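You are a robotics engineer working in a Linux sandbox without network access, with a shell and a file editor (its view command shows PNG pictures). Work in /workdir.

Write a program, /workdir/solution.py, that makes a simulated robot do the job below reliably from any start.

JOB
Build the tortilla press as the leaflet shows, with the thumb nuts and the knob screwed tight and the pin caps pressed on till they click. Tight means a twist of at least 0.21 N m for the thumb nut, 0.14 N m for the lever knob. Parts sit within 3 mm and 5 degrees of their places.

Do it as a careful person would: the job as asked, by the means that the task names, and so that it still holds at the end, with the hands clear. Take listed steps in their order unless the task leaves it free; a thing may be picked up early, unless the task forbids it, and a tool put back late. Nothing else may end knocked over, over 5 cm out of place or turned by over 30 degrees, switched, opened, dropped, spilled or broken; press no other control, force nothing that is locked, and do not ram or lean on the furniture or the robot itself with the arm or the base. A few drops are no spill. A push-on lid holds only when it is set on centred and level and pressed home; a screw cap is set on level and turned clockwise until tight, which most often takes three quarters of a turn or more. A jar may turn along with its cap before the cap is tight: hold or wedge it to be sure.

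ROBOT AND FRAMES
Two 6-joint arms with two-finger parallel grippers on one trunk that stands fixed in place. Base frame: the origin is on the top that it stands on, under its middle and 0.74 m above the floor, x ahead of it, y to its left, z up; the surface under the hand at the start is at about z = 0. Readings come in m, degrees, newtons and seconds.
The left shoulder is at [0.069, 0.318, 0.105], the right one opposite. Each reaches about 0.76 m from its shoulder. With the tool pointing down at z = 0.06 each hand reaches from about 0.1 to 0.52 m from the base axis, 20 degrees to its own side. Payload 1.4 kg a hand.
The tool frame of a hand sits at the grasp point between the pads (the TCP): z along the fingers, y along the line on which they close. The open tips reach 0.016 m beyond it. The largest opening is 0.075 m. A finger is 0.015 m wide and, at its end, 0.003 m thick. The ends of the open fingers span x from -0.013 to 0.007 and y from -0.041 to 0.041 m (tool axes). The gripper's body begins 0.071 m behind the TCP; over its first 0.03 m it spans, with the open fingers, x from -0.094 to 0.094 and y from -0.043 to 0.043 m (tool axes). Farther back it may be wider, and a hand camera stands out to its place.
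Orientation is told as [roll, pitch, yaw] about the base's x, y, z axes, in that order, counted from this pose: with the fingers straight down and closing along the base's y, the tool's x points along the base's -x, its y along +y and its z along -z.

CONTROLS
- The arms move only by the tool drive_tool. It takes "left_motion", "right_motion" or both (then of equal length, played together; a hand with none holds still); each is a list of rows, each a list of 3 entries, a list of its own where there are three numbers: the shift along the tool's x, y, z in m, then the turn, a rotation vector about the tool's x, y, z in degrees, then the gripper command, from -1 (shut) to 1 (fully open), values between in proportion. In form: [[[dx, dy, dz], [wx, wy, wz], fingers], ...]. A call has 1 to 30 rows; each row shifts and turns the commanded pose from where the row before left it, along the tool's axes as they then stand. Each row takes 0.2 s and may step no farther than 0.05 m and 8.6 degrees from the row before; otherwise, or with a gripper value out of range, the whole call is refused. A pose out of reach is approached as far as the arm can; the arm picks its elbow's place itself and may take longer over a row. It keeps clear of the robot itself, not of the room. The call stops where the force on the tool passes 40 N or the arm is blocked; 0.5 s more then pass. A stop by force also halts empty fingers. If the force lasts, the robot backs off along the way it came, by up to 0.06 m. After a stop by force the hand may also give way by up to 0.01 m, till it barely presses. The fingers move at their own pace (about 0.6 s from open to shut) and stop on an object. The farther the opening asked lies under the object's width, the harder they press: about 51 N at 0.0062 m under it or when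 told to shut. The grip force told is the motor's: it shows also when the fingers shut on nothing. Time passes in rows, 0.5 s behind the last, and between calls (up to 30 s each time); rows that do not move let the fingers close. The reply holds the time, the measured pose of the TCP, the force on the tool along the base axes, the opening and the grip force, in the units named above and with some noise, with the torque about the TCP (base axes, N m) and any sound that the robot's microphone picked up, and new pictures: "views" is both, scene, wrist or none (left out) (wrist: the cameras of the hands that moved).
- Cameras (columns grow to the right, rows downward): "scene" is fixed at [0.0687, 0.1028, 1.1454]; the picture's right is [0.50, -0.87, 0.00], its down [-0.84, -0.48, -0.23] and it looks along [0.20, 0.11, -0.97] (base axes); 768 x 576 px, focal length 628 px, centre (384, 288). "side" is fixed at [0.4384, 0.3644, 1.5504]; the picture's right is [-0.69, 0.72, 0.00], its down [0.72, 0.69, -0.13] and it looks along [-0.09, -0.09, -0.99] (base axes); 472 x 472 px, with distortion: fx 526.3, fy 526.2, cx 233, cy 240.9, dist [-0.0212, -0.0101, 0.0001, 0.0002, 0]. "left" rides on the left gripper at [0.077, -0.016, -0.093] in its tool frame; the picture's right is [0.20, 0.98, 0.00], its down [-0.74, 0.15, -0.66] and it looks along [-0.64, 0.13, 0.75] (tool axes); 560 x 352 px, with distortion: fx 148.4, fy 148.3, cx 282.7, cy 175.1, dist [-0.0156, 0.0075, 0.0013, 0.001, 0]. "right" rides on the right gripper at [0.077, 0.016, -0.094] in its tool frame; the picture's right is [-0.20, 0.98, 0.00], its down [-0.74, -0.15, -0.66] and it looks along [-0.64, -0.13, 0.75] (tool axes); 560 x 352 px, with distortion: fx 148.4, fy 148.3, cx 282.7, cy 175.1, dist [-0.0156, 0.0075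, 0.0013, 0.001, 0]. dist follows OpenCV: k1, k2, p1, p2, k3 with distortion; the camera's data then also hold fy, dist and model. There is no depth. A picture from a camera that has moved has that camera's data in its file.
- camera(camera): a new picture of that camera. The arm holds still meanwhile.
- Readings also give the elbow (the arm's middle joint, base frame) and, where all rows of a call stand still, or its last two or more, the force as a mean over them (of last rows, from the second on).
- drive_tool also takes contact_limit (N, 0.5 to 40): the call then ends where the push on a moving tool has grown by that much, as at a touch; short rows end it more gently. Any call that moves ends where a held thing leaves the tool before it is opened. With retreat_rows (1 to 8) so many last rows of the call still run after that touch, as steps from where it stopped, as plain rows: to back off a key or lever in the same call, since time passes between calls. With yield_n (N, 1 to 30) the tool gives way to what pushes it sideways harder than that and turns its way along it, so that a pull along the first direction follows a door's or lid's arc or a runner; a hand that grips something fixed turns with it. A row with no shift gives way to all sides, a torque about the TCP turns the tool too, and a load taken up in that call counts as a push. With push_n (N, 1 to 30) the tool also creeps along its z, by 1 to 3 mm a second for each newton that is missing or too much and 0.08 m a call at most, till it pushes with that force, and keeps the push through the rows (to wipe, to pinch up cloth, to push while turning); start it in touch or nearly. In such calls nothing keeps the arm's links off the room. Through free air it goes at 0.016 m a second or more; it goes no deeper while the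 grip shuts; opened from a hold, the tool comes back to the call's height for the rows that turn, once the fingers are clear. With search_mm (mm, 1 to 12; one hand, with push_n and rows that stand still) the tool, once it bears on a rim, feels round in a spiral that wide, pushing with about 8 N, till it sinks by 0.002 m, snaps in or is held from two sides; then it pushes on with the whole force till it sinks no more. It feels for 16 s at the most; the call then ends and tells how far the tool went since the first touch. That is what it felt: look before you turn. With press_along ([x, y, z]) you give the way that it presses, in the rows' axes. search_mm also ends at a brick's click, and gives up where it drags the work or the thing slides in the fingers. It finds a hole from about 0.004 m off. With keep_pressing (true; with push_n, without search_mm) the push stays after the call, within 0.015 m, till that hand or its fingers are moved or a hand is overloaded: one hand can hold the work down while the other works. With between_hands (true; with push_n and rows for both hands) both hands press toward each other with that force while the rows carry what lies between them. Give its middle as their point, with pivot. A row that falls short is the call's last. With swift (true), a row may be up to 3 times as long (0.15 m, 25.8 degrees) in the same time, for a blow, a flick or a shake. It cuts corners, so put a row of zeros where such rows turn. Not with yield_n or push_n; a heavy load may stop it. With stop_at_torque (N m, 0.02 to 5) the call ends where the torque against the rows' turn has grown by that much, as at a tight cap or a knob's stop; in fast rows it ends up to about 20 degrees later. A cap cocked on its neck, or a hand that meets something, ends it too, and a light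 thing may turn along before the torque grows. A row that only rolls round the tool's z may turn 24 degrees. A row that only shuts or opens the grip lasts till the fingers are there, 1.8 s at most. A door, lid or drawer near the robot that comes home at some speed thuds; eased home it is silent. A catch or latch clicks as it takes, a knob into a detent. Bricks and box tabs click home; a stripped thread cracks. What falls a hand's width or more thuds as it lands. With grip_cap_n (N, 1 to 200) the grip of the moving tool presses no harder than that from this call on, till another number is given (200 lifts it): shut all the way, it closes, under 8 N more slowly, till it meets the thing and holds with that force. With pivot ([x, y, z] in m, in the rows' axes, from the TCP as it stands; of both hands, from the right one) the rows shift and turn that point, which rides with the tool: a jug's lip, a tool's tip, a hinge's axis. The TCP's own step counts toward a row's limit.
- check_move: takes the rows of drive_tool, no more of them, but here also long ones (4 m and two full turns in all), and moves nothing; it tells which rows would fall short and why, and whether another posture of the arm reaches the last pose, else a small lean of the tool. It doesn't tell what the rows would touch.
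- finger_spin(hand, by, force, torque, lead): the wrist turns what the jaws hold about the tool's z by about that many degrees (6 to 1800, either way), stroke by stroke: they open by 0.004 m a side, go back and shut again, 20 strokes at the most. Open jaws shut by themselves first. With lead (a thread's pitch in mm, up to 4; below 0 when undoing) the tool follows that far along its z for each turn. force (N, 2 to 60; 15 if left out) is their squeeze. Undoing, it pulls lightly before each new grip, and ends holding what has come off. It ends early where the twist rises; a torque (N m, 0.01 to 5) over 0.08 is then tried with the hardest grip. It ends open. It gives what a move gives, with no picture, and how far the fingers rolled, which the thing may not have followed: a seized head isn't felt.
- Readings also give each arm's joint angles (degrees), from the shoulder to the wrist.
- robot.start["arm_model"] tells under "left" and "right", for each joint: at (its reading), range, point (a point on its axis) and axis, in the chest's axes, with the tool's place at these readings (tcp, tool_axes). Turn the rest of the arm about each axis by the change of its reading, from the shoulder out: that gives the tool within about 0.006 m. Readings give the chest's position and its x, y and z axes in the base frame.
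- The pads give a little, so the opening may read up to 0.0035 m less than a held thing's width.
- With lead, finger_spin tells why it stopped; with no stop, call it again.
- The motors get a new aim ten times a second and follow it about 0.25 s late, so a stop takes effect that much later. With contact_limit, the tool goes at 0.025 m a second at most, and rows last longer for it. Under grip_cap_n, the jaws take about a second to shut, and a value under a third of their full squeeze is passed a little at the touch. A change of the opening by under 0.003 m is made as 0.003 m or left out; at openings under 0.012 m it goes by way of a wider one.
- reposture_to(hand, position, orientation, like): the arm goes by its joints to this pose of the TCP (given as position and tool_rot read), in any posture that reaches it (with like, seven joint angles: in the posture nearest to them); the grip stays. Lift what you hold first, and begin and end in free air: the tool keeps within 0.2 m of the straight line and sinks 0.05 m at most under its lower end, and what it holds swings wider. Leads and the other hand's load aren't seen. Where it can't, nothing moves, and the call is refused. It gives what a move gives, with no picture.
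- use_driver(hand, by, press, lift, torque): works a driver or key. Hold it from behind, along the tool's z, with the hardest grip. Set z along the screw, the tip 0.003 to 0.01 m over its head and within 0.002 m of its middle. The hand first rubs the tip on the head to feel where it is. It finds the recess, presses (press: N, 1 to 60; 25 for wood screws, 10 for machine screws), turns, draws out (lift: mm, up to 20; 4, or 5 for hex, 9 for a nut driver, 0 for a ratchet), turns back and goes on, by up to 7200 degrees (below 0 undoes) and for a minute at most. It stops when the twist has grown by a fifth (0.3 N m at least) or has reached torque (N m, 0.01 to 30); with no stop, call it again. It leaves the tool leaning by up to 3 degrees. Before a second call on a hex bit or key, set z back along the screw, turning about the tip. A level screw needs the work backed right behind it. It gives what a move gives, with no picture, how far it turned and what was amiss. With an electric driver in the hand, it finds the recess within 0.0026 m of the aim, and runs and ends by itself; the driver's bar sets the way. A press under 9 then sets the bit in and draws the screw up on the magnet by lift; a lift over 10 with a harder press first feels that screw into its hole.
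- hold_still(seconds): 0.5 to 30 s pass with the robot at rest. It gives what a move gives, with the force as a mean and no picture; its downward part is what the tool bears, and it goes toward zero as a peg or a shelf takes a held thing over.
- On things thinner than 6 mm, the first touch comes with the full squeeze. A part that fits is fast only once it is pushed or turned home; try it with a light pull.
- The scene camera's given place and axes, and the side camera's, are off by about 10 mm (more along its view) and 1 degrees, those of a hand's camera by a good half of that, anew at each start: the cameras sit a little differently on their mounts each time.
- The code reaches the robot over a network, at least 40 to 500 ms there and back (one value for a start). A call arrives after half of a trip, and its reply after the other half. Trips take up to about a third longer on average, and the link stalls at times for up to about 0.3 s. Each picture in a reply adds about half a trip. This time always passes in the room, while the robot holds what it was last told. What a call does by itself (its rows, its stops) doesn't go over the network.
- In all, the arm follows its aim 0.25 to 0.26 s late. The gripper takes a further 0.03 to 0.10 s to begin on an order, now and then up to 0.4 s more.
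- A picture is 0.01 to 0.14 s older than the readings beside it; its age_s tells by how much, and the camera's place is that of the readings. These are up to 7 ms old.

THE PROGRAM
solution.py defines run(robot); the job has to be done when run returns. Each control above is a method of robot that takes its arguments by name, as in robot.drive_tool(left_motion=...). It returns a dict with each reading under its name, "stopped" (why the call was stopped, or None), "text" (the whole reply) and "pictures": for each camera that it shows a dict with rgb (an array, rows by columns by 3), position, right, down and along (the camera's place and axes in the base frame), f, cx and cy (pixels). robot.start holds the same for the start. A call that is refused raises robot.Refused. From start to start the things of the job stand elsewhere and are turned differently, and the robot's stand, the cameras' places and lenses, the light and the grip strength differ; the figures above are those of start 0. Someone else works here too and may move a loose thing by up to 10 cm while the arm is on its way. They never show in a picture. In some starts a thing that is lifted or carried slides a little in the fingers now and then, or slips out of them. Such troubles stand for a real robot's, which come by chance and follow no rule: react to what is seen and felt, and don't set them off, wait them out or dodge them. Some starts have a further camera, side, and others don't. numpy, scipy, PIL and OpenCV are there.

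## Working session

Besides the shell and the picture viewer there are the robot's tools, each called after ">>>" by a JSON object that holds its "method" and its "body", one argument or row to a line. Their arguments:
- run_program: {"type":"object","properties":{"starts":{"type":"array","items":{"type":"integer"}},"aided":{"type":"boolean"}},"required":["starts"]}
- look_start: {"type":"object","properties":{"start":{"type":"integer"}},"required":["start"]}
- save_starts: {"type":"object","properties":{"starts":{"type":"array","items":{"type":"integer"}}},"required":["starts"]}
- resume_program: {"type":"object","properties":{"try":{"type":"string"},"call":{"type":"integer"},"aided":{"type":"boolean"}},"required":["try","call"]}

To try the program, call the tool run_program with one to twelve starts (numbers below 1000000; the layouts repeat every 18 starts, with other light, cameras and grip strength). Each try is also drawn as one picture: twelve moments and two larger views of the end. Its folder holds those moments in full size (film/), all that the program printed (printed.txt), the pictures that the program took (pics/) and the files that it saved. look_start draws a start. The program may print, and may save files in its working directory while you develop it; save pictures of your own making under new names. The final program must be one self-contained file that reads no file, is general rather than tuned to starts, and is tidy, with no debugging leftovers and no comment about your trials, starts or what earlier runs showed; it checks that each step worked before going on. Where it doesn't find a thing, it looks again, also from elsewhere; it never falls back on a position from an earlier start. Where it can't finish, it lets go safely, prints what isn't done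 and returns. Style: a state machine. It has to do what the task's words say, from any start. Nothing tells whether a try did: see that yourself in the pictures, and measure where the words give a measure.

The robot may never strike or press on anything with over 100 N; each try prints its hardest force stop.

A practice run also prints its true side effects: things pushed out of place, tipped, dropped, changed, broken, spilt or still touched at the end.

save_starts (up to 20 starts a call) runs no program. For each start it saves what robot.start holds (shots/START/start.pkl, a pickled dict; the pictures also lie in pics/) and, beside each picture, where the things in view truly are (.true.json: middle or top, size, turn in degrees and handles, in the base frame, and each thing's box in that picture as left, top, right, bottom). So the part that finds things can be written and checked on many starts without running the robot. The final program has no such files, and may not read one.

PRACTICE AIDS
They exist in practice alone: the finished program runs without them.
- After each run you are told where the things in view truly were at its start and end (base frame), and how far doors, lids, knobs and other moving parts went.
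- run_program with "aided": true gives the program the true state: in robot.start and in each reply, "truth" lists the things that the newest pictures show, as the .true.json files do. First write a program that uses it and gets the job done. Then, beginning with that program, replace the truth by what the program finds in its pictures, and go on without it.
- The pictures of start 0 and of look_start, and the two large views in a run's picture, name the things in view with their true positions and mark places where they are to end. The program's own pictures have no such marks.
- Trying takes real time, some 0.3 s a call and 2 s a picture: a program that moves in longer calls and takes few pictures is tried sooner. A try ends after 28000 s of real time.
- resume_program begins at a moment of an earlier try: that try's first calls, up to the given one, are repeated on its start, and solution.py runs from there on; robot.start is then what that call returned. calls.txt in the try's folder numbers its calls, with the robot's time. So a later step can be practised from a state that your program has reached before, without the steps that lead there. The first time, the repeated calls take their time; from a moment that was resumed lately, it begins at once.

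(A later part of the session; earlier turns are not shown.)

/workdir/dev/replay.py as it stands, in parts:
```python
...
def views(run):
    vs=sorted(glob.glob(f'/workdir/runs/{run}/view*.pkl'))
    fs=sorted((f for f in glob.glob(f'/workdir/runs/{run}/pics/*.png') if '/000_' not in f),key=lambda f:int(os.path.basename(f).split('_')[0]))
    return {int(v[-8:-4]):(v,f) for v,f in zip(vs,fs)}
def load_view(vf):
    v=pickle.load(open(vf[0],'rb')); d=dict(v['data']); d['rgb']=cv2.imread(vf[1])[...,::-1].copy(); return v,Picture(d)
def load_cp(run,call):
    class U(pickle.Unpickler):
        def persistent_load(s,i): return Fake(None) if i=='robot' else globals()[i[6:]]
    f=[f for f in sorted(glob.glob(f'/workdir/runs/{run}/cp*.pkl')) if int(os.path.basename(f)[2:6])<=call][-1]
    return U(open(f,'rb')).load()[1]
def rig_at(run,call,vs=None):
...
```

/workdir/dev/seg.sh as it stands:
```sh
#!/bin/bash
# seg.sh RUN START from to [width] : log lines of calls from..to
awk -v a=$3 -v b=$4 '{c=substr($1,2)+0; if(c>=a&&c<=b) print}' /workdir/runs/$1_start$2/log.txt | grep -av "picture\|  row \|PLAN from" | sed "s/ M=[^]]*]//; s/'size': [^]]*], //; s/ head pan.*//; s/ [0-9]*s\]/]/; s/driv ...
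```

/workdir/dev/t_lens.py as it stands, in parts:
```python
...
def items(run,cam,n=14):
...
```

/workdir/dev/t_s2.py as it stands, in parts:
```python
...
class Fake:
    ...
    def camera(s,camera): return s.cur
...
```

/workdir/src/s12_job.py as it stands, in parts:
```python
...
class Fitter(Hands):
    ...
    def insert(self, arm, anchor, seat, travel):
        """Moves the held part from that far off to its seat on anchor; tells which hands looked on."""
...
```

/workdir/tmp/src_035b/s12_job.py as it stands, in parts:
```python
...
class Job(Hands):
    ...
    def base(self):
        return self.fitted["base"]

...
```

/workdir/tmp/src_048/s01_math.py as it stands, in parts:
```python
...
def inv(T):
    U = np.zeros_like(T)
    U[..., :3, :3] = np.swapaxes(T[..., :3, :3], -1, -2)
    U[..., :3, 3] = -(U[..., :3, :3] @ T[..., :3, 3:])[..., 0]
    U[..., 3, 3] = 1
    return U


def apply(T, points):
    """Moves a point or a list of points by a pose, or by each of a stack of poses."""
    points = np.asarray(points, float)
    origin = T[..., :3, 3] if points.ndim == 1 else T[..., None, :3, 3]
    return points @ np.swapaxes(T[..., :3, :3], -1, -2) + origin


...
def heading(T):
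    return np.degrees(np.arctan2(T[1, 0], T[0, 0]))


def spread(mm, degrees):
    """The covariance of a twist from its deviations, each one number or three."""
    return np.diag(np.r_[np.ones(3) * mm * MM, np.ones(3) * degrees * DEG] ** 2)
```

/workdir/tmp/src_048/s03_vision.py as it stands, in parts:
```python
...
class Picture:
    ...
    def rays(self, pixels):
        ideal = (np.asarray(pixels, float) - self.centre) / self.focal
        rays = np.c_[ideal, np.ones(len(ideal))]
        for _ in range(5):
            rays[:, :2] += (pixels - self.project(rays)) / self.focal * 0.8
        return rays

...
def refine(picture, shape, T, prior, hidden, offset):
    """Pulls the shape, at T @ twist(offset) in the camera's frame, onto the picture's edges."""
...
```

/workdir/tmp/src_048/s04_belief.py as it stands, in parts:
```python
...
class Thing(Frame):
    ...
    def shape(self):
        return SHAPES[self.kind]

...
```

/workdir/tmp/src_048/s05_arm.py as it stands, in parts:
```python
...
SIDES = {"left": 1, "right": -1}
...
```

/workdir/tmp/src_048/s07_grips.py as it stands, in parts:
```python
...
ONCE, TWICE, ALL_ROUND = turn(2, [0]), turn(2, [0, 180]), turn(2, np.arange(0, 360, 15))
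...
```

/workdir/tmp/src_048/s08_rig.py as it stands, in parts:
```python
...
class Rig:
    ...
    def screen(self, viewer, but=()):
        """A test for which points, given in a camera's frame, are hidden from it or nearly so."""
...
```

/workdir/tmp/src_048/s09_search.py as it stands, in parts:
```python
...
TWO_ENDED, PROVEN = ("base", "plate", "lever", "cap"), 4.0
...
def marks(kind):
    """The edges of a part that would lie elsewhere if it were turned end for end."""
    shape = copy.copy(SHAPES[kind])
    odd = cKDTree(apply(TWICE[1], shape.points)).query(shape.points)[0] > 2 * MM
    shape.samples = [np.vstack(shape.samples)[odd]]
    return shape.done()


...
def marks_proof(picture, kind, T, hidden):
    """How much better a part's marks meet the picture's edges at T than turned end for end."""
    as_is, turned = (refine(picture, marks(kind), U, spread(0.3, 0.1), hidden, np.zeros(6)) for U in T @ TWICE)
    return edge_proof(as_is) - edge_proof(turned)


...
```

```bash
cd /workdir/dev; export OMP_NUM_THREADS=1; python3 - <<'E'
import cv2,glob,numpy as np
ims=[cv2.imread(glob.glob(f'/workdir/runs/048_start102/ov{c:04d}_*')[0]) for c in (631,633,635,643) if glob.glob(f'/workdir/runs/048_start102/ov{c:04d}_*')]
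ims=[cv2.resize(i,None,fx=0.7,fy=0.7,interpolation=cv2.INTER_AREA) for i in ims]
while len(ims)<4: ims.append(ims[0]*0)
cv2.imwrite('/workdir/tmp/a.png',np.vstack([np.hstack(ims[:2]),np.hstack(ims[2:])]))
E
cat > /tmp/t2.py <<'E'
import sys; sys.path.insert(0,'/workdir/dev')
from replay import *
run='048_start102'; vs=views(run)
for c in (633,635,638,643):
    job,v,p=rig_at(run,c,vs); a=job.arms[v['camera']=='right']; t=[t for t in job.things if t.kind=='lever'][0]
    T=inv(a.camera.pose)@t.pose; hidden=job.screen(a.camera,[t])
    fs=[refine(p,marks('lever'),U,spread(0.3,0.1),hidden,np.zeros(6)) for U in T@TWICE]
    print(c,heading(t.pose),[(round(f.score,2),round(f.size)) if f else None for f in fs],marks_proof(p,'lever',T,hidden))
print([ (t.kind,t.proof) for t in load_cp(run,700).things if t.kind in TWO_ENDED])
E
python3 /tmp/t2.py
```

```text
633 -0.6060911563997328 [(np.float64(0.04), 7), (np.float64(0.0), 16)] 2.208516913304514
635 -0.6183004426486765 [(np.float64(0.0), 10), None] -2.2
638 -0.5748689073320876 [(np.float64(0.0), 11), None] -2.42
643 -0.5965594646549409 [(np.float64(0.0), 12), None] -2.64
[('base', np.float64(26.656448938496524)), ('cap', np.float64(10.0)), ('plate', np.float64(47.065870355679756)), ('cap', np.float64(15.0)), ('lever', np.float64(-0.5076169110560729))]
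```

View /workdir/tmp/a.png

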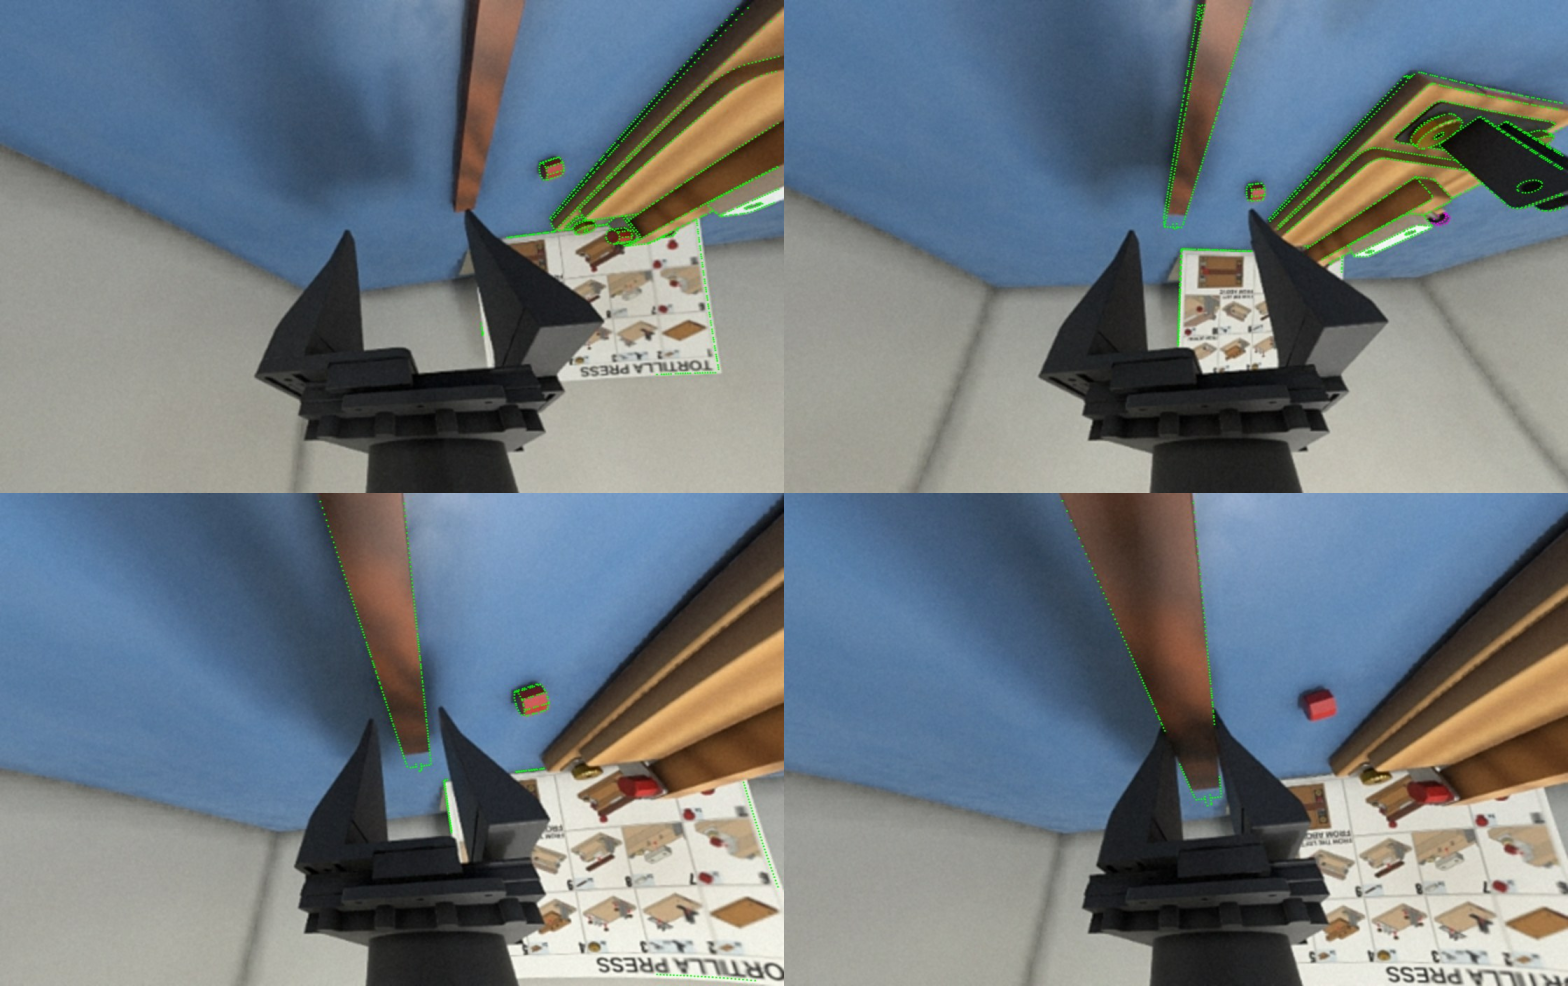

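```bash
cd /workdir/dev; export OMP_NUM_THREADS=1; bash seg.sh 048 111 268 306 130 | grep -vE " see " | head -50; ls ../runs/048_start111/film | head -20
```

```text
[269] l n=14 p=[83.7 64.32 49.04] lag=[-0.38 -1.17 -0.36] dq=[-0.21 0.24 -0.19 -0.07 0.15 -0.16] F=[-0.7, 0.1, 0.5] w=41.5/0.1 
[271] l n=4 p=[83.83 66.21 27.02] lag=[0.75 0.82 2.57] dq=[-0.1 -0.28 -0.3 0.46 0.29 0. ] F=[-1.5, -1.2, 1.7] w=41.5/0.0 
[272] l n=14 p=[84.12 66.6 21.63] lag=[0.22 1.07 0.17] dq=[-0.06 0.03 -0. 0.04 0.1 -0.14] F=[-0.4, 0.0, 0.3] w=41.5/0.0 
[273] l n=14 p=[84.32 66.42 21.02] lag=[0.42 0.87 -0.43] dq=[0.14 0.06 0.11 0.02 -0.04 -0.05] F=[-0.2, -0.8, 0.0] w=41.5/0.1 
[274] l n=14 p=[84.2 66.48 20.41] lag=[-0.68 0.87 -1.03] dq=[0.01 -0.06 0.48 -0.29 -0.08 0.01] F=[-1.4, 0.5, 0.2] w=41.5/0.1 
[275] l n=2 p=[84.13 66.36 20.51] lag=[-0.04 0.07 -0.11] dq=[0.05 0.04 0.36 -0.18 -0.13 0.05] F=[0.1, 1.0, -0.5] w=25.4/50.9 {grip
[276] l n=6 p=[83.92 65.6 54.86] lag=[0.28 -0.71 -0.65] dq=[0.02 0.37 0.31 -0.34 0.08 0.01] F=[0.2, 0.3, -1.0] w=0.0/25.0 stopped 
[276] FORGET nut [84.22 65.09 42.07]
[276] TROUBLE the nut slipped out of the fingers
[276] STATE recover thumb nut 3
[277] l n=4 p=[83.94 63.69 56.02] lag=[0.1 -1.9 1.2] dq=[0.02 0.06 -0.01 -0.18 -0.18 0.1 ] F=[-0.2, 0.8, -0.2] w=8.1/0.1 
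[278] l n=6 p=[84.32 62.69 89.33] lag=[0.36 -1.1 -1.69] dq=[0.04 0.37 0.39 -0.49 -0.02 -0.08] F=[0.9, -0.6, -0.6] w=8.1/0.1 
[279] reposture_to l n=0 p=[84.32 62.68 89.53] lag=[0.1 -0.2 -2.97] dq=[0.04 0.36 0.35 -0.45 -0.02 -0.08] F=[0.2, -3.2, 0.8] w=8.1
[280] l n=29 p=[111.06 627.01 218.6 ] lag=[-1.21 -1.02 1.14] dq=[0.29 -0.17 -0.08 0.25 -0.3 0.27] F=[1.4, 3.3, 2.6] w=8.1/0.1 
[280] STATE choose thumb nut 3
[281] SCAN found [] missing [nut] 1.3s
[281] MOVE right 0.8 relay [545.78 -265.29 7.79] way [0. 0. 1.] grip [-3. 0. 21. -0. 162. -0.] 2.9s
[281] STATE fetch thumb nut 3
[282] r n=15 p=[540.39 -263.5 59.04] lag=[-2.12 2.01 3.09] dq=[0.27 -0.39 -0.03 0.57 -0. -0.18] F=[0.9, -0.2, 2.5] w=41.0/0.1 
[284] r n=14 p=[541.52 -262.85 51.97] lag=[-1.01 2.69 2.95] dq=[0.38 -0.39 0.03 0.26 -0.25 0.29] F=[-1.5, -0.1, -0.2] w=41.0/0.1 
[285] r n=14 p=[541.04 -263.51 46.08] lag=[-1.41 0.19 -2.85] dq=[0.35 -0.4 0.8 -0.2 -0.15 -0.09] F=[-7.8, -0.7, -2.0] w=41.0/0.1 
[287] r n=4 p=[543.06 -263.64 28.8 ] lag=[0.59 0.9 4.69] dq=[0.44 -0.91 0.56 -0.01 -0.13 -0.11] F=[1.1, 0.6, 0.8] w=41.0/0.0 
[288] r n=14 p=[543.1 -265.48 22.57] lag=[0.57 -0.3 1.6 ] dq=[0.25 -0.27 0.08 0.32 -0.03 0.04] F=[-1.0, 0.6, 0.4] w=41.0/0.1 
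[289] r n=14 p=[542.77 -265.51 20.31] lag=[0.17 1. -0.7 ] dq=[0.34 -0.34 0.46 -0.08 0.02 0.24] F=[0.1, 0.0, -0.6] w=41.0/0.0 
[290] r n=2 p=[543.29 -265.47 21.7 ] lag=[0.53 0.4 1.26] dq=[0.36 -0.23 -0.07 0.33 0.02 0.26] F=[-2.0, 0.1, 0.3] w=25.2/50.4 {grip
[291] r n=6 p=[541.56 -265.93 51.32] lag=[-1.8 -0.21 -5.25] dq=[0.37 0.21 1. -0.09 -0.13 0.15] F=[0.6, -0.1, -1.1] w=25.2/50.9 
[292] STATE set_down thumb nut 3
[293] r n=13 p=[294.78 -107.68 42.16] lag=[1.29 0.32 0.85] dq=[0.48 0.02 0.01 0.33 -0.53 0.46] F=[2.1, 1.6, -0.6] w=25.2/51.1 
[295] r n=14 p=[294.06 -105.97 34.82] lag=[0.63 2.09 1.5 ] dq=[0.63 -0.01 -0.11 0.38 -0.19 0.53] F=[0.8, 0.0, -1.0] w=25.2/51.0 
[296] r n=14 p=[292.4 -107.78 33.7 ] lag=[-0.38 -0.61 0.39] dq=[0.54 -0.15 0.02 0.48 -0.08 0.08] F=[-0.9, -0.5, -0.3] w=25.2/51.0 
[297] r n=10 p=[294.49 -107.66 21.6 ] lag=[1.06 0.47 2.2 ] dq=[0.54 -0.4 -0.19 0.59 -0.16 0.08] F=[0.0, 0.6, 0.7] w=25.2/50.7 
[297] WORK 0.3 [1.12 -0.34 0.27 -0.11 -0.33 0.07]
[298] r n=4 p=[294.83 -107.52 21.98] lag=[0.3 0.1 0.3] dq=[0.52 -0.21 -0.19 0.48 -0.08 0.14] F=[-1.0, -0.8, 0.5] w=33.1/0.0 
[299] r n=6 p=[295.06 -107.56 54.01] lag=[0.24 -0.03 -2.84] dq=[0.53 0.32 -0.05 0.21 -0.12 0.14] F=[0.3, 0.1, -1.1] w=33.1/0.3 
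[301] hold_still {seconds: 0.5} 
[301] CHECKPOINT set_down done=4
[301] STATE choose thumb nut 3
[302] LIE False nut 0 [0. 0. 0. 0.] el 67 d 979 0.0s
[302] SCAN found [] missing [nut] 1.2s
[303] r n=4 p=[264.98 -134.61 73.08] lag=[2.39 -0.1 1.69] dq=[0.34 0.03 -0.6 0.55 -0.23 0.01] F=[2.4, 1.7, 0.1] w=74.6/0.0 
[304] FORGET nut [296.73 -106. 7.8 ]
[304] LIE True nut 0 [0. -6. -6. -6.] el 30 d 180 0.5s
[304] SCAN found [] missing [nut] 1.2s
[305] r n=11 p=[256.36 -90.9 69.63] lag=[0.74 0.73 -1.76] dq=[0.51 0.3 -0.21 0.29 -0.13 0.49] F=[-1.2, -3.1, -0.5] w=74.6/0.1 
[306] FORGET nut [296.65 -106.47 7.8 ]
[306] LIE True nut 0 [0. -12. -12. -12.] el 29 d 179 0.5s
[306] SCAN found [] missing [nut] 1.1s
00_0s.png
01_877s.png
02_1296s.png
03_1527s.png
04_1630s.png
05_1733s.png
06_1831s.png
07_1919s.png
08_1955s.png
09_2011s.png
10_2049s.png
11_2103s.png
```

View /workdir/runs/048_start111/film.png

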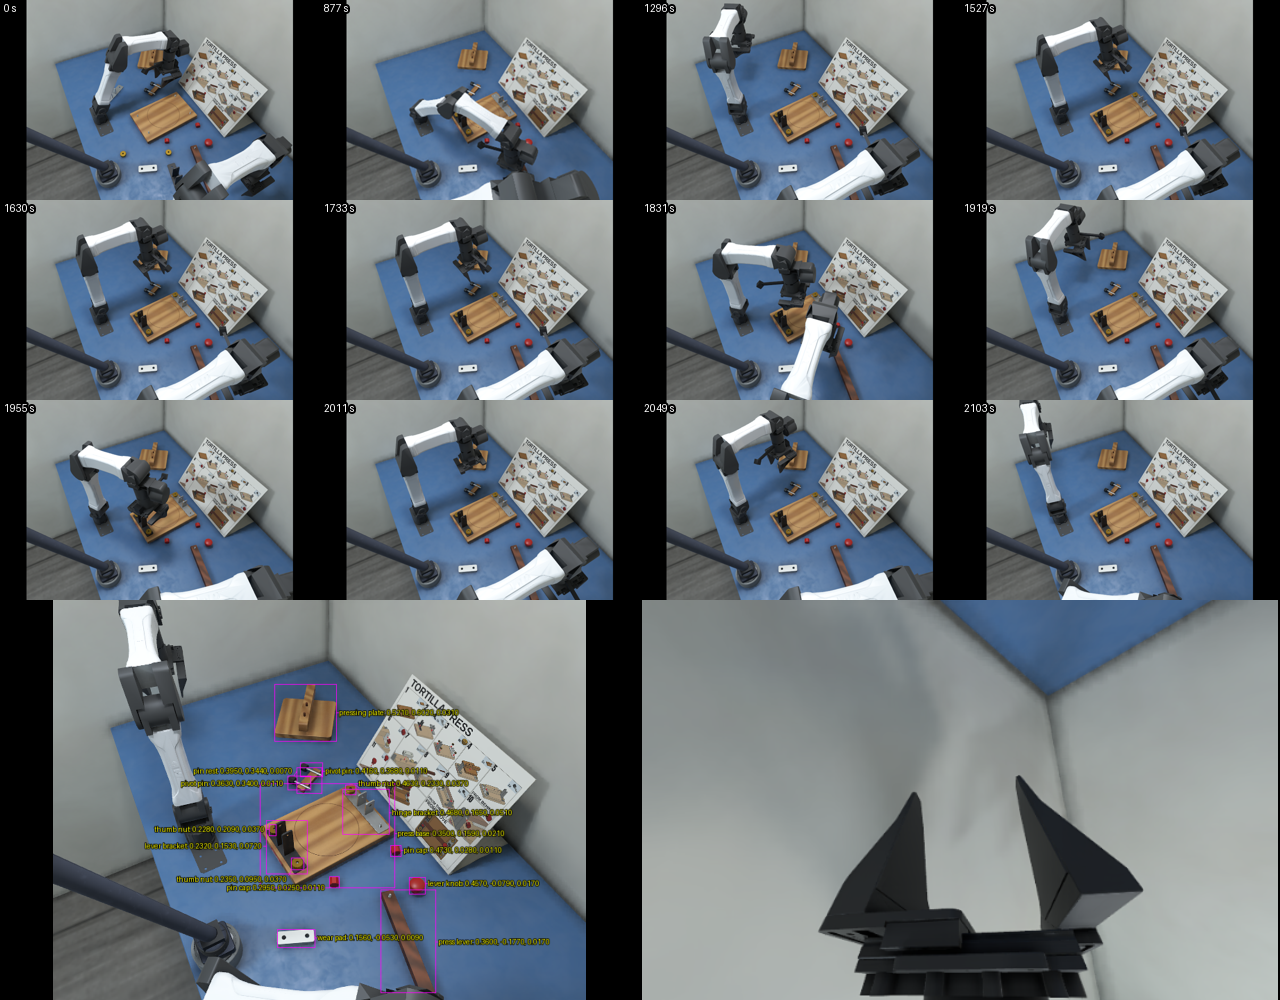

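```bash
cd /workdir/dev; export OMP_NUM_THREADS=1; grep -E "^\[27[5-9]|^\[280" ../runs/048_start111/log.txt | cut -c100-500; grep -il thud ../runs/048_start111/*.txt; python3 - <<'E'
from replay import *
vs=views('048_start111')
a=cv2.imread(vs[281][1]); b=cv2.imread(vs[270][1]); 
side=[c for c in vs if c>281 and load_view(vs[c])[0]['camera']=='side'][:1]; print(side)
c=cv2.imread(vs[side[0]][1]) if side else b
H=576; f=lambda i:cv2.resize(i,None,fx=H/i.shape[0],fy=H/i.shape[0])
cv2.imwrite('/workdir/tmp/a.png',np.hstack([f(a),f(c)]))
E
```

```text
18 -0.13  0.05] F=[0.1, 1.0, -0.5] M=[-0.05, 0.03, 0.01] w=25.4/50.9 {'grip_cap_n': 200}  
34  0.08  0.01] F=[0.2, 0.3, -1.0] M=[-0.04, -0.02, 0.02] w=0.0/25.0  stopped in row 6 (left hand): the held thing left the tool; the commanded pose is now the measured one stopped in row 6 (left hand): the held thing left the tool; the commanded pose is now the measured one
]









-0.18  0.1 ] F=[-0.2, 0.8, -0.2] M=[-0.02, -0.01, 0.01] w=8.1/0.1   
49 -0.02 -0.08] F=[0.9, -0.6, -0.6] M=[-0.04, -0.02, -0.05] w=8.1/0.1   
0.45 -0.02 -0.08] F=[0.2, -3.2, 0.8] M=[0.05, 0.05, 0.0] w=8.1/0.0   
  0.25 -0.3   0.27] F=[1.4, 3.3, 2.6] M=[0.07, 0.02, 0.08] w=8.1/0.1   

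[394]
```

View /workdir/tmp/a.png

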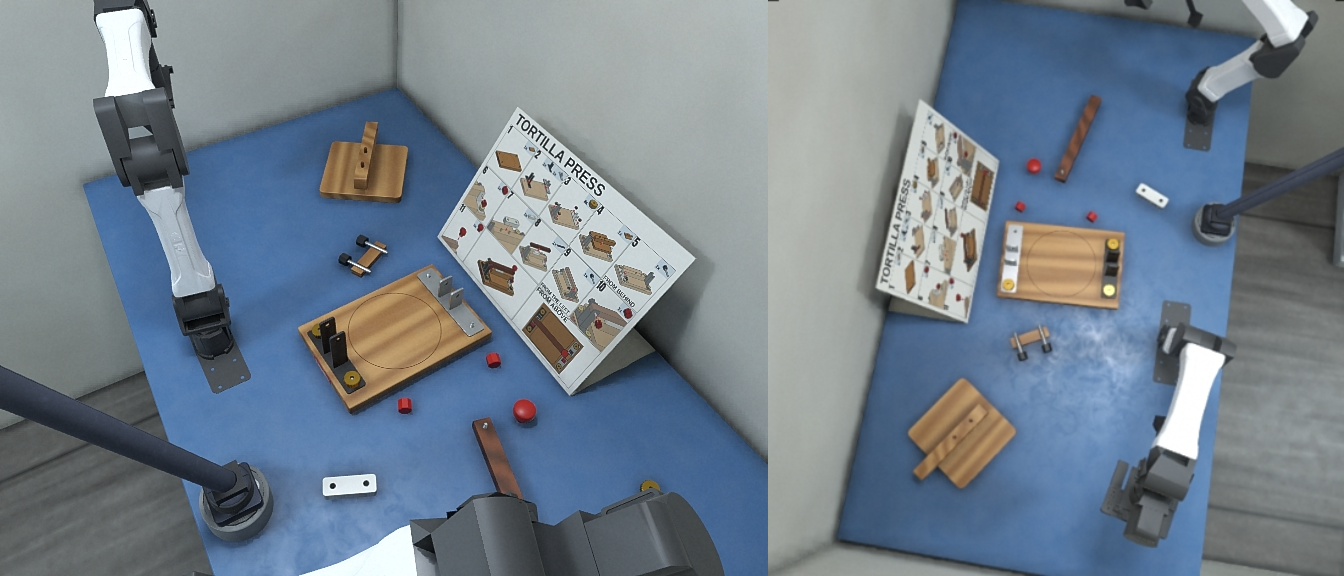

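```bash
cd /workdir/dev; export OMP_NUM_THREADS=1; grep -l thud ../runs/*/log.txt | head; grep -ho "heard: [a-z ]*" ../runs/04[2-8]*/log.txt | sort | uniq -c; cat > /tmp/t3.py <<'E'
import sys; sys.path.insert(0,'/workdir/dev')
from replay import *
run='048_start111'; vs=views(run); job=load_cp(run,400)
for c in sorted(vs):
    if not 276<c<525: continue
    v,p=load_view(vs[c]); C=v['arms'][v['camera']][2] if v['camera'] in SIDES else job.fixed_cameras[v['camera']].pose
    r=p.rgb.astype(float); m=((r[...,0]>1.9*r[...,2]+5)&(r[...,1]>0.72*r[...,0])&(r[...,1]>1.7*r[...,2])&(r[...,0]>45)).astype(np.uint8)
    n,lab,st,cen=cv2.connectedComponentsWithStats(m)
    for i in range(1,n):
        if st[i,4]>=6:
            ray=C[:3,:3]@p.rays(cen[i][None])[0]
            if ray[2]>-0.05: continue
            x=C[:3,3]-ray*(C[2,3]-0.01)/ray[2]
            b=apply(inv(job.base.pose),x)
            if abs(b[0])<0.24 and abs(b[1])<0.17 or x[0]>0.45: continue
            print(c,v['camera'],st[i,4],cen[i].round(),(x*1000).round())
E
python3 /tmp/t3.py | head -50
```

```text
../runs/046_start36/log.txt
../runs/046_start38/log.txt
../runs/046_start42/log.txt
../runs/046_start44/log.txt
../runs/046_start50/log.txt
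     33 heard: snap
      5 heard: snap 
      5 heard: thud
294 right 458 [284. 171.] [326. -87.  10.]
300 right 469 [282. 141.] [ 298. -105.   10.]
302 scene 37 [457. 476.] [ 303. -113.   10.]
304 right 191 [286. 136.] [ 299. -104.   10.]
304 right 8 [464. 159.] [237. 428.  10.]
306 right 190 [284. 138.] [ 300. -108.   10.]
309 left 247 [280. 132.] [ 297. -108.   10.]
311 left 400 [280. 137.] [ 297. -108.   10.]
313 left 413 [283. 145.] [ 299. -108.   10.]
320 left 485 [281. 162.] [ 322. -138.   10.]
403 left 17 [477. 350.] [-2206.  -106.    10.]
419 left 7 [162. 345.] [-2200.  -100.    10.]
446 left 16 [475. 349.] [-2176.   -99.    10.]
462 left 7 [161. 345.] [-2177.   -98.    10.]
489 left 15 [476. 349.] [-2218.  -112.    10.]
505 left 8 [161. 345.] [-2217.  -104.    10.]
```

```bash
cd /workdir/runs; for f in $(grep -l "slipped out" 0[0-4]*/log.txt | grep -vE "^04[3-7]"); do echo "== $f"; grep -B2 -A400 "slipped out" $f | grep -E "FORGET|slipped|SCAN found \[\(|LIE True" | head -5 | cut -c1-110; done 2>/dev/null | head -90; grep -h thud 046*/log.txt | cut -c1-60,200-400
```

```text
== 031_start0/log.txt
[59 123s] FORGET fork [ 304.53 -128.18   66.21]
[59 123s] TROUBLE the fork slipped out of the fingers
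[86 174s] SCAN found [('fork', [319.0, -145.0])] missing [] 0.8s
== 033_start1/log.txt
[108 268s] FORGET plate [473.83 141.83  35.3 ]
[108 268s] TROUBLE the plate slipped out of the fingers
[117 286s] SCAN found [('plate', [472.0, 142.0])] missing [] 0.8s
== 035_start42/log.txt
[49 106s] FORGET fork [ 343.68 -307.75   83.89]
[49 106s] TROUBLE the fork slipped out of the fingers
[58 123s] SCAN found [('fork', [341.0, -307.0])] missing [] 0.5s
[115 247s] FORGET nut [ 451.13 -249.03    7.71]
[116 247s] SCAN found [('nut', [396.0, -225.0])] missing [] 0.4s
== 039_start62/log.txt
[357 1059s] FORGET nut [454.99  37.67  38.27]
[357 1059s] TROUBLE the nut slipped out of the fingers
[363 1069s] SCAN found [('nut', [463.0, 73.0])] missing [] 0.8s
[453 1316s] FORGET nut [470.12 180.68  43.34]
== 042_start74/log.txt
[461 1461s] FORGET plate [450.42 495.11  66.61]
[461 1461s] TROUBLE the plate slipped out of the fingers
[466 1470s] SCAN found [('plate', [449.0, 495.0])] missing [] 1.9s
[473 1488s] FORGET plate [438.88 477.28  31.34]
[479 1501s] SCAN found [('plate', [356.0, 491.0])] missing [] 1.8s
== 042_start89/log.txt
[76 181s] FORGET fork [208.06  14.09 119.11]
[76 181s] TROUBLE the fork slipped out of the fingers
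[83 198s] SCAN found [('fork', [195.0, -26.0])] missing [] 0.9s
[232 596s] FORGET nut [128.09 180.33  41.15]
[232 596s] TROUBLE the nut slipped out of the fingers
== 042_start93/log.txt
[474 1493s] FORGET plate [419.19 590.87  74.57]
[474 1493s] TROUBLE the plate slipped out of the fingers
[479 1502s] SCAN found [('plate', [419.0, 590.0])] missing [] 1.9s
== 048_start100/log.txt
[109 306s] FORGET nut [146.82   5.36  33.28]
[109 306s] TROUBLE the nut slipped out of the fingers
== 048_start104/log.txt
[385 943s] FORGET nut [360.68 145.35  73.57]
[385 943s] TROUBLE the nut slipped out of the fingers
== 048_start111/log.txt
[276 772s] FORGET nut [84.22 65.09 42.07]
[276 772s] TROUBLE the nut slipped out of the fingers
[304 837s] FORGET nut [ 296.73 -106.      7.8 ]
[304 837s] LIE True nut 0 [ 0. -6. -6. -6.] el 30 d 180 0.5s
[306 842s] FORGET nut [ 296.65 -106.47    7.8 ]
[119 286s] drive_tool l n=2 p=[262.01 -16.21 109.91] lag=[ 0
[53 153s] drive_tool l n=2 p=[218.07 695.78 110.99] lag=[ 0.
[211 547s] drive_tool r n=2 p=[ 314.82 -462.71  108.36] lag=
[251 622s] drive_tool l n=2 p=[193.14 657.35 109.54] lag=[-0| heard: thud
[181 445s] drive_tool r n=2 p=[ 388.54 -230.29  168.83] lag=
```

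```bash
cd /workdir/runs/048_start111; ls | grep -v -E "^(ov|view|cp)"; grep -nE "^ *(27[2-9])\b" calls.txt | cut -c1-700; tail -22 ../../dev/hook.py; sed -n 1,110p ../../src/s08*
```

```text
calls.txt
film
film.png
joints.txt
log.txt
pics
printed.txt
solution.py
272:272 761.9 s drive_tool
273:273 765.4 s drive_tool
274:274 768.9 s drive_tool
275:275 770.1 s drive_tool
276:276 772.3 s drive_tool
277:277 774.0 s drive_tool
278:278 775.9 s drive_tool
279:279 776.8 s reposture_to
_drive=Rig.drive
def drive(self,plans,**o):
    q0={a:(a.q.copy(),a.aim.copy()) for a in plans}
    st=_drive(self,plans,**o)
    if st and 'torque' not in st:
        for a,p in plans.items():
            L('PLAN from',q0[a][0].round(1),'now',a.q.round(1)); [L('  row',i+1,x[0].round(1),(a.as_read(x[0])[:3,3]/MM).round(0)) for i,x in enumerate(p[:30])]
    return st
Rig.drive=drive
_forget=Finder.forget
def forget(self,t): L('FORGET',t.kind,t.centre/MM); _forget(self,t)
Finder.forget=forget
_scan=Finder.scan
def scan(self,*a,**k):
    before=list(self.missing); t0=time.process_time(); _scan(self,*a,**k)
    L('SCAN found',[(t.kind,(t.centre[:2]/MM).round().tolist()) for t in self.things if t in before],'missing',[t.kind for t in self.missing],f'{time.process_time()-t0:.1f}s')
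Finder.scan=scan

_permits=Rig.permits
def permits(self,arm,qs):
    DEV['calls']+=1; r=self.robot.check_move(**{arm.name+'_motion':rows_for(arm,[(q,arm.opening) for q in qs])}); L('ASK',arm.name,qs[-1].round(),r['text'][:120]); return 'fall short' not in r['text']
Rig.permits=permits
# ---------------------------------------------------------------------------------------------
# Moving and looking
# ---------------------------------------------------------------------------------------------

SHUT = 0.0
STICTION = np.array([0.7, 1.3, 0.9, 1.5, 1.5, 1.5])
FADING = np.linspace(1, 0, 14) * np.resize((1, -1), 14)
GOOD_FIT = 0.2


def quiet_dither(q):
    """A joint wiggle that frees every joint from its friction and moves the TCP least."""
    wiggles = grid(*[(1, -1)] * 6) * STICTION
    motion = wiggles @ body_jacobian(q).T * (1, 1, 1, 0.03, 0.03, 0.03)
    return wiggles[norm(motion).argmin()]


def rows_for(arm, plan):
    """The robot's rows for a list of (aim, opening), from the arm's present aim."""
    poses = arm.as_read(np.array([arm.aim] + [aim for aim, _ in plan]))
    steps = [untwist(inv(a) @ b) for a, b in zip(poses, poses[1:])]
    return [[step[:3].tolist(), (step[3:] / DEG).tolist(), float(np.clip(2 * opening / FULL_OPENING - 1, -1, 1))]
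            for step, (_, opening) in zip(steps, plan)]


class Rig:
    """The robot and what it believes about the room."""

    def __init__(self, robot):
        self.robot, self.reply = robot, robot.start
        self.belief = Belief()
        self.arms = [Arm(self.belief, name, robot.start) for name in SIDES]
        self.things, self.snaps = [], 0
        balls = [arm.balls(arm.q, arm.width) for arm in self.arms]
        self.walls = np.max([(centres @ WALL_WAYS.T + radii[:, None]).max(0) for centres, radii in balls], 0)

    def other(self, arm):
        return self.arms[arm is self.arms[0]]

    def space(self, arm, opening=None, without=(), carrying=True):
        other = self.other(arm)
        solids = [(t.shape, t.pose) for t in self.things if t is not arm.held and t not in without]
        load = (arm.held.shape, arm.held.local) if arm.held and carrying else None
        opening = arm.width if opening is None else opening
        return Space(arm, opening, solids, self.walls, other.balls(other.q, other.width), load)

    def call(self, control, **arguments):
        try:
            self.reply = getattr(self.robot, control)(**arguments)
        except self.robot.Refused as refusal:
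            raise Trouble(f"{control} was refused: {refusal}")
        self.snaps += "snap" in self.reply["text"]
        for arm in self.arms:
            arm.take_reading(self.reply)
        return self.reply

    def permits(self, arm, qs):
        """Asks the robot whether it would take a hand through these joint angles."""
        rows = rows_for(arm, [(q, arm.opening) for q in qs])
        return "fall short" not in self.robot.check_move(**{arm.name + "_motion": rows})["text"]

    def drive(self, plans, **options):
        """Plays (aim, opening) lists, one for each arm given. Tells why it stopped, if it did."""
        count = max(map(len, plans.values()))
        for first in range(0, count, 30):
            motions = {}
            for arm, plan in plans.items():
                part = (plan + plan[-1:] * (count - len(plan)))[first:first + 30]
                motions[arm.name + "_motion"] = rows_for(arm, part)
                arm.aim, arm.opening = part[-1]
            reply = self.call("drive_tool", **motions, **options)
            stopped = reply["stopped"] or ("as far as the arm can" in reply["text"] and "it fell short")
            if stopped:
                for arm in plans:
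                    arm.aim, arm.aim_known = arm.q, False
                return stopped
        return None

    def rows_through(self, arm, qs, stride, start=None):
        """A plan through joint angles in steps of at most stride (m), from the present aim."""
        plan, last = [], arm.aim if start is None else start
        for q in qs:
            fine = np.linspace(last, arm.command(q), 9)
            tools = chain(fine)[-1]
            steps = np.array([apart(a, b) for a, b in zip(tools, tools[1:])]).max(0) * 8
            count = int(np.ceil(max(steps[0] / stride, steps[1] / min(8.2, stride * 400), 1e-6)))
            plan += [(aim, arm.opening) for aim in np.linspace(last, fine[-1], count + 1)[1:]]
            last = fine[-1]
        return plan

    def reach(self, arm, T):
        q = arm.solve(T)
        if not np.all(arm.slack(q) > -1):
            raise Trouble(f"the {arm.name} hand cannot reach there")
        return q

    def line(self, arm, T):
        """Joint angles along the straight way from where the hand is to T."""
        count = 1 + int(apart(arm.hand.pose, T)[0] / 0.015)
        return self.reach(arm, between(arm.hand.pose, T, np.arange(1, count + 1) / count))

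    def slide(self, arm, T, stride=0.01, **options):
        return self.drive({arm: self.rows_through(arm, self.line(arm, T), stride)}, **options)

    def set_fingers(self, arm, opening):
        if self.drive({arm: [(arm.aim, opening)] * 2}):
            raise Trouble("the fingers were stopped")

    def resume_aim(self, arm):
        """Tells the arm a pose outright, so that the relative rows start from a known one."""
```

```bash
cd /workdir/dev; cat > ../solution.py <<'E'
import numpy as np
from scipy.spatial.transform import Rotation
def show(r,tag):
    print(tag,r['t'],r.get('left_width'),r.get('stopped'),[l for l in r['text'].split('\n') if 'heard' in l],[(t.get('middle') or t.get('top'),t.get('tilt'),t.get('size')) for t in r.get('truth',[]) if 'nut' in t['name'] and (t.get('middle') or t.get('top'))[0]<0.2])
def run(robot):
    s=robot.start; print(s['left_position'],s['left_tool_rot'])
    R=Rotation.from_euler('xyz',s['left_tool_rot'],degrees=True).as_matrix()@np.diag([-1,1,-1])
    d=(R.T@[0,0,0.035/6]).tolist()
    show(robot.drive_tool(left_motion=[[d,[0,0,0],-1]]*6,views='both'),'lift')
    for i in range(3):
        show(robot.camera(camera='left'),'left'); show(robot.camera(camera='side'),'side')
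    for i in range(2):
        show(robot.hold_still(seconds=1),'hold'); show(robot.camera(camera='side'),'side')
E
```

```text
(no output)
```

>>> {"method": "resume_program", "body": {
  "try": "048_start111",
  "call": 275,
  "aided": true
}}

```text
start 111: the program crashed; ended at 772 s after 1 calls; force stops 0; side effects: none; picture: runs/049_start111/film.png
truly, at the start (base frame, m): press base middle [0.35, 0.158, 0.021], turned -87.0 degrees; hinge bracket middle [0.17, 0.425, 0.025], turned 33.0 degrees; lever bracket middle [0.243, -0.15, 0.046], turned -101.0 degrees; pressing plate middle [0.521, 0.602, 0.031], turned -35.0 degrees; pivot pin middle [0.363, 0.34, 0.011], turned 62.0 degrees; wear pad middle [0.156, -0.053, 0.009], turned 156.0 degrees; press lever middle [0.36, -0.177, 0.017], turned -13.0 degrees; pivot pin middle [0.416, 0.368, 0.011], turned 62.0 degrees; thumb nut middle [0.273, -0.029, 0.008], turned 98.0 degrees; thumb nut middle [0.491, 0.373, 0.008], turned 116.0 degrees; thumb nut middle [0.088, 0.062, 0.008], turned 104.0 degrees; thumb nut middle [0.548, -0.271, 0.008], turned 74.0 degrees; pin cap middle [0.295, 0.025, 0.011], turned -55.0 degrees; pin cap middle [0.473, 0.028, 0.011], turned -48.0 degrees; lever knob middle [0.457, -0.079, 0.017], turned 68.0 degrees; pin rest middle [0.395, 0.344, 0.007], turned -62.0 degrees
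truly, at the end (base frame, m): press base middle [0.35, 0.158, 0.021], turned -87.0 degrees; hinge bracket middle [0.468, 0.165, 0.051], turned -87.0 degrees; lever bracket middle [0.232, 0.153, 0.072], turned -86.0 degrees; pressing plate middle [0.521, 0.602, 0.031], turned -35.0 degrees; pivot pin middle [0.363, 0.34, 0.011], turned 62.0 degrees; wear pad middle [0.156, -0.053, 0.009], turned 156.0 degrees; press lever middle [0.36, -0.177, 0.017], turned -13.0 degrees; pivot pin middle [0.416, 0.368, 0.011], turned 62.0 degrees; thumb nut middle [0.229, 0.209, 0.037], turned -178.0 degrees; thumb nut middle [0.235, 0.095, 0.037], turned 71.0 degrees; thumb nut middle [0.047, 0.036, 0.008], turned 142.0 degrees; thumb nut middle [0.548, -0.271, 0.008], turned 74.0 degrees; pin cap middle [0.295, 0.025, 0.011], turned -55.0 degrees; pin cap middle [0.473, 0.028, 0.011], turned -48.0 degrees; lever knob middle [0.457, -0.079, 0.017], turned 68.0 degrees; pin rest middle [0.395, 0.344, 0.007], turned -62.0 degrees
[0.0754, 0.0559, 0.0254] [-4.3, -0.7, -56.0]
Traceback (most recent call last):
  File "solution.py", line 9, in run
    show(robot.drive_tool(left_motion=[[d,[0,0,0],-1]]*6,views='both'),'lift')
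    ~~~~^^^^^^^^^^^^^^^^^^^^^^^^^^^^^^^^^^^^^^^^^^^^^^^^^^^^^^^^^^^^^^^^^^^^^^
  File "solution.py", line 4, in show
    print(tag,r['t'],r.get('left_width'),r.get('stopped'),[l for l in r['text'].split('\n') if 'heard' in l],[(t.get('middle') or t.get('top'),t.get('tilt'),t.get('size')) for t in r.get('truth',[]) if 'nut' in t['name'] and (t.get('middle') or t.get('top'))[0]<0.2])
                                                                                                                                                                                                                                 ~~~~~~~~~~~~~~~~~~~~~~~~~~~~~~~~~^^^
TypeError: 'NoneType' object is not subscriptable
```

```bash
cd /workdir/dev; python3 - <<'E'
s=open('../solution.py').read()
s=s.replace("""[(t.get('middle') or t.get('top'),t.get('tilt'),t.get('size')) for t in r.get('truth',[]) if 'nut' in t['name'] and (t.get('middle') or t.get('top'))[0]<0.2]""","""[{k:v for k,v in t.items() if k!='name'} for t in r.get('truth',[]) if 'nut' in t['name'] and '0.037' not in str(t) and '0.548' not in str(t)]""")
open('../solution.py','w').write(s)
E
```

```text
(no output)
```

>>> {"method": "resume_program", "body": {
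  "try": "048_start111",
  "call": 275,
  "aided": true
}}

```text
start 111: the program crashed; ended at 773 s after 2 calls; force stops 0; side effects: press lever nut is still touched; picture: runs/050_start111/film.png
truly, at the start (base frame, m): press base middle [0.35, 0.158, 0.021], turned -87.0 degrees; hinge bracket middle [0.17, 0.425, 0.025], turned 33.0 degrees; lever bracket middle [0.243, -0.15, 0.046], turned -101.0 degrees; pressing plate middle [0.521, 0.602, 0.031], turned -35.0 degrees; pivot pin middle [0.363, 0.34, 0.011], turned 62.0 degrees; wear pad middle [0.156, -0.053, 0.009], turned 156.0 degrees; press lever middle [0.36, -0.177, 0.017], turned -13.0 degrees; pivot pin middle [0.416, 0.368, 0.011], turned 62.0 degrees; thumb nut middle [0.273, -0.029, 0.008], turned 98.0 degrees; thumb nut middle [0.491, 0.373, 0.008], turned 116.0 degrees; thumb nut middle [0.088, 0.062, 0.008], turned 104.0 degrees; thumb nut middle [0.548, -0.271, 0.008], turned 74.0 degrees; pin cap middle [0.295, 0.025, 0.011], turned -55.0 degrees; pin cap middle [0.473, 0.028, 0.011], turned -48.0 degrees; lever knob middle [0.457, -0.079, 0.017], turned 68.0 degrees; pin rest middle [0.395, 0.344, 0.007], turned -62.0 degrees
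truly, at the end (base frame, m): press base middle [0.35, 0.158, 0.021], turned -87.0 degrees; hinge bracket middle [0.468, 0.165, 0.051], turned -87.0 degrees; lever bracket middle [0.232, 0.153, 0.072], turned -86.0 degrees; pressing plate middle [0.521, 0.602, 0.031], turned -35.0 degrees; pivot pin middle [0.363, 0.34, 0.011], turned 62.0 degrees; wear pad middle [0.156, -0.053, 0.009], turned 156.0 degrees; press lever middle [0.36, -0.177, 0.017], turned -13.0 degrees; pivot pin middle [0.416, 0.368, 0.011], turned 62.0 degrees; thumb nut middle [0.229, 0.209, 0.037], turned -178.0 degrees; thumb nut middle [0.235, 0.095, 0.037], turned 71.0 degrees; thumb nut middle [0.089, 0.06, 0.041], turned 95.0 degrees; thumb nut middle [0.548, -0.271, 0.008], turned 74.0 degrees; pin cap middle [0.295, 0.025, 0.011], turned -55.0 degrees; pin cap middle [0.473, 0.028, 0.011], turned -48.0 degrees; lever knob middle [0.457, -0.079, 0.017], turned 68.0 degrees; pin rest middle [0.395, 0.344, 0.007], turned -62.0 degrees
[0.0754, 0.0559, 0.0254] [-4.3, -0.7, -56.0]
lift 772.0 0.0254 None [] [{'centre': [0.089, 0.06, 0.04], 'size': [0.028, 0.028, 0.015], 'yaw': 95.0, 'tilt': 1, 'foot_top_z': [0.032, 0.048]}]
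Traceback (most recent call last):
  File "solution.py", line 11, in run
    show(robot.camera(camera='left'),'left'); show(robot.camera(camera='side'),'side')
    ~~~~^^^^^^^^^^^^^^^^^^^^^^^^^^^^^^^^^^^^
  File "solution.py", line 4, in show
    print(tag,r['t'],r.get('left_width'),r.get('stopped'),[l for l in r['text'].split('\n') if 'heard' in l],[{k:v for k,v in t.items() if k!='name'} for t in r.get('truth',[]) if 'nut' in t['name'] and '0.037' not in str(t) and '0.548' not in str(t)])
              ~^^^^^
KeyError: 't'
```

```bash
cd /workdir/dev; cat > ../solution.py <<'E'
import numpy as np
from scipy.spatial.transform import Rotation
def show(r,tag):
    print(tag,r.get('t'),r.get('left_width'),r.get('stopped'),[l for l in r.get('text','').split('\n') if 'heard' in l],[(t['centre'],t.get('tilt')) for t in r.get('truth',[]) if 'nut' in t['name'] and t['centre'][0]<0.2])
    return r
def run(robot):
    s=robot.start
    R=Rotation.from_euler('xyz',s['left_tool_rot'],degrees=True).as_matrix()@np.diag([-1,1,-1])
    d=(R.T@[0,0,0.035/6])
    r=show(robot.drive_tool(left_motion=[[d.tolist(),[0,0,0],-1]]*6,views='wrist'),'lift')
    for i in range(10):
        if r['left_width']<0.01: break
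        r=show(robot.drive_tool(left_motion=[[(d*0.3*(-1)**i).tolist(),[0,0,0],-1]]*2,views='wrist'),'more')
    for i in range(3):
        show(robot.camera(camera='left'),'left'); show(robot.camera(camera='side'),'side')
        show(robot.hold_still(seconds=1),'hold')
E
```

```text
(no output)
```

>>> {"method": "resume_program", "body": {
  "try": "048_start111",
  "call": 275,
  "aided": true
}}

```text
start 111: the program ran to its end; ended at 790 s after 20 calls; force stops 0; side effects: press lever nut is still touched; picture: runs/051_start111/film.png
truly, at the start (base frame, m): press base middle [0.35, 0.158, 0.021], turned -87.0 degrees; hinge bracket middle [0.17, 0.425, 0.025], turned 33.0 degrees; lever bracket middle [0.243, -0.15, 0.046], turned -101.0 degrees; pressing plate middle [0.521, 0.602, 0.031], turned -35.0 degrees; pivot pin middle [0.363, 0.34, 0.011], turned 62.0 degrees; wear pad middle [0.156, -0.053, 0.009], turned 156.0 degrees; press lever middle [0.36, -0.177, 0.017], turned -13.0 degrees; pivot pin middle [0.416, 0.368, 0.011], turned 62.0 degrees; thumb nut middle [0.273, -0.029, 0.008], turned 98.0 degrees; thumb nut middle [0.491, 0.373, 0.008], turned 116.0 degrees; thumb nut middle [0.088, 0.062, 0.008], turned 104.0 degrees; thumb nut middle [0.548, -0.271, 0.008], turned 74.0 degrees; pin cap middle [0.295, 0.025, 0.011], turned -55.0 degrees; pin cap middle [0.473, 0.028, 0.011], turned -48.0 degrees; lever knob middle [0.457, -0.079, 0.017], turned 68.0 degrees; pin rest middle [0.395, 0.344, 0.007], turned -62.0 degrees
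truly, at the end (base frame, m): press base middle [0.35, 0.158, 0.021], turned -87.0 degrees; hinge bracket middle [0.468, 0.165, 0.051], turned -87.0 degrees; lever bracket middle [0.232, 0.153, 0.072], turned -86.0 degrees; pressing plate middle [0.521, 0.602, 0.031], turned -35.0 degrees; pivot pin middle [0.363, 0.34, 0.011], turned 62.0 degrees; wear pad middle [0.156, -0.053, 0.009], turned 156.0 degrees; press lever middle [0.36, -0.177, 0.017], turned -13.0 degrees; pivot pin middle [0.416, 0.368, 0.011], turned 62.0 degrees; thumb nut middle [0.229, 0.209, 0.037], turned -178.0 degrees; thumb nut middle [0.235, 0.095, 0.037], turned 71.0 degrees; thumb nut middle [0.089, 0.06, 0.042], turned 97.0 degrees; thumb nut middle [0.548, -0.271, 0.008], turned 74.0 degrees; pin cap middle [0.295, 0.025, 0.011], turned -55.0 degrees; pin cap middle [0.473, 0.028, 0.011], turned -48.0 degrees; lever knob middle [0.457, -0.079, 0.017], turned 68.0 degrees; pin rest middle [0.395, 0.344, 0.007], turned -62.0 degrees
lift 772.0 0.0254 None [] [([0.089, 0.06, 0.04], 1)]
more 773.2 0.0254 None [] [([0.089, 0.06, 0.043], 1)]
more 774.3 0.0254 None [] [([0.089, 0.06, 0.043], 1)]
more 775.5 0.0251 None [] [([0.089, 0.06, 0.042], 0)]
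more 776.6 0.0251 None [] [([0.089, 0.06, 0.041], 0)]
more 777.8 0.0251 None [] [([0.089, 0.06, 0.042], 0)]
more 778.9 0.0251 None [] [([0.089, 0.06, 0.042], 0)]
more 780.2 0.0251 None [] [([0.089, 0.059, 0.043], 0)]
more 781.4 0.0251 None [] [([0.089, 0.06, 0.042], 0)]
more 782.5 0.0251 None [] [([0.089, 0.06, 0.042], 0)]
more 783.7 0.0251 None [] [([0.089, 0.059, 0.042], 0)]
left None None None [] [([0.089, 0.059, 0.042], 0)]
side None None None [] [([0.089, 0.059, 0.042], 0)]
hold 785.9 0.0251 None [] [([0.089, 0.059, 0.042], 0)]
left None None None [] [([0.089, 0.059, 0.042], 0)]
side None None None [] [([0.089, 0.059, 0.042], 0)]
hold 788.1 0.0251 None [] [([0.089, 0.059, 0.042], 0)]
left None None None [] [([0.089, 0.059, 0.042], 0)]
side None None None [] [([0.089, 0.059, 0.042], 0)]
hold 790.3 0.0251 None [] [([0.089, 0.06, 0.042], 0)]
```

```bash
cd /workdir/runs; ls 049_start111/pics | tail; grep -n "STAND" ../src/s06* ../src/s02* | head -5; python3 - <<'E'
import cv2,glob,numpy as np
a=cv2.imread(sorted(glob.glob('049_start111/pics/*scene.png'))[-1]); 
import os
fs=sorted((f for f in glob.glob('048_start111/pics/*scene.png')),key=lambda f:int(os.path.basename(f).split('_')[0]))
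b=cv2.imread(fs[-1]); w=cv2.imread(sorted(glob.glob('049_start111/pics/*left.png'))[-1])
c=lambda i:cv2.resize(i[400:576,150:330],None,fx=3,fy=3,interpolation=cv2.INTER_CUBIC)
cv2.imwrite('../tmp/a.png',np.hstack([c(a),c(b),cv2.resize(w[:,100:460],(540,528))]))
E
```

```text
326_left.json
326_left.png
326_scene.json
326_scene.png
../src/s06_space.py:43:        self.solids = solids + [(STAND, np.eye(4))]
../src/s06_space.py:58:            gaps = shape_clearance(STAND, np.eye(4), load, none + ROOMY)
../src/s06_space.py:69:                first = 2 if shape is STAND else 0
../src/s02_shapes.py:266:SEEN_STAND, STAND = draw_stand(0, 4).done(), draw_stand(27, 66).done()
```

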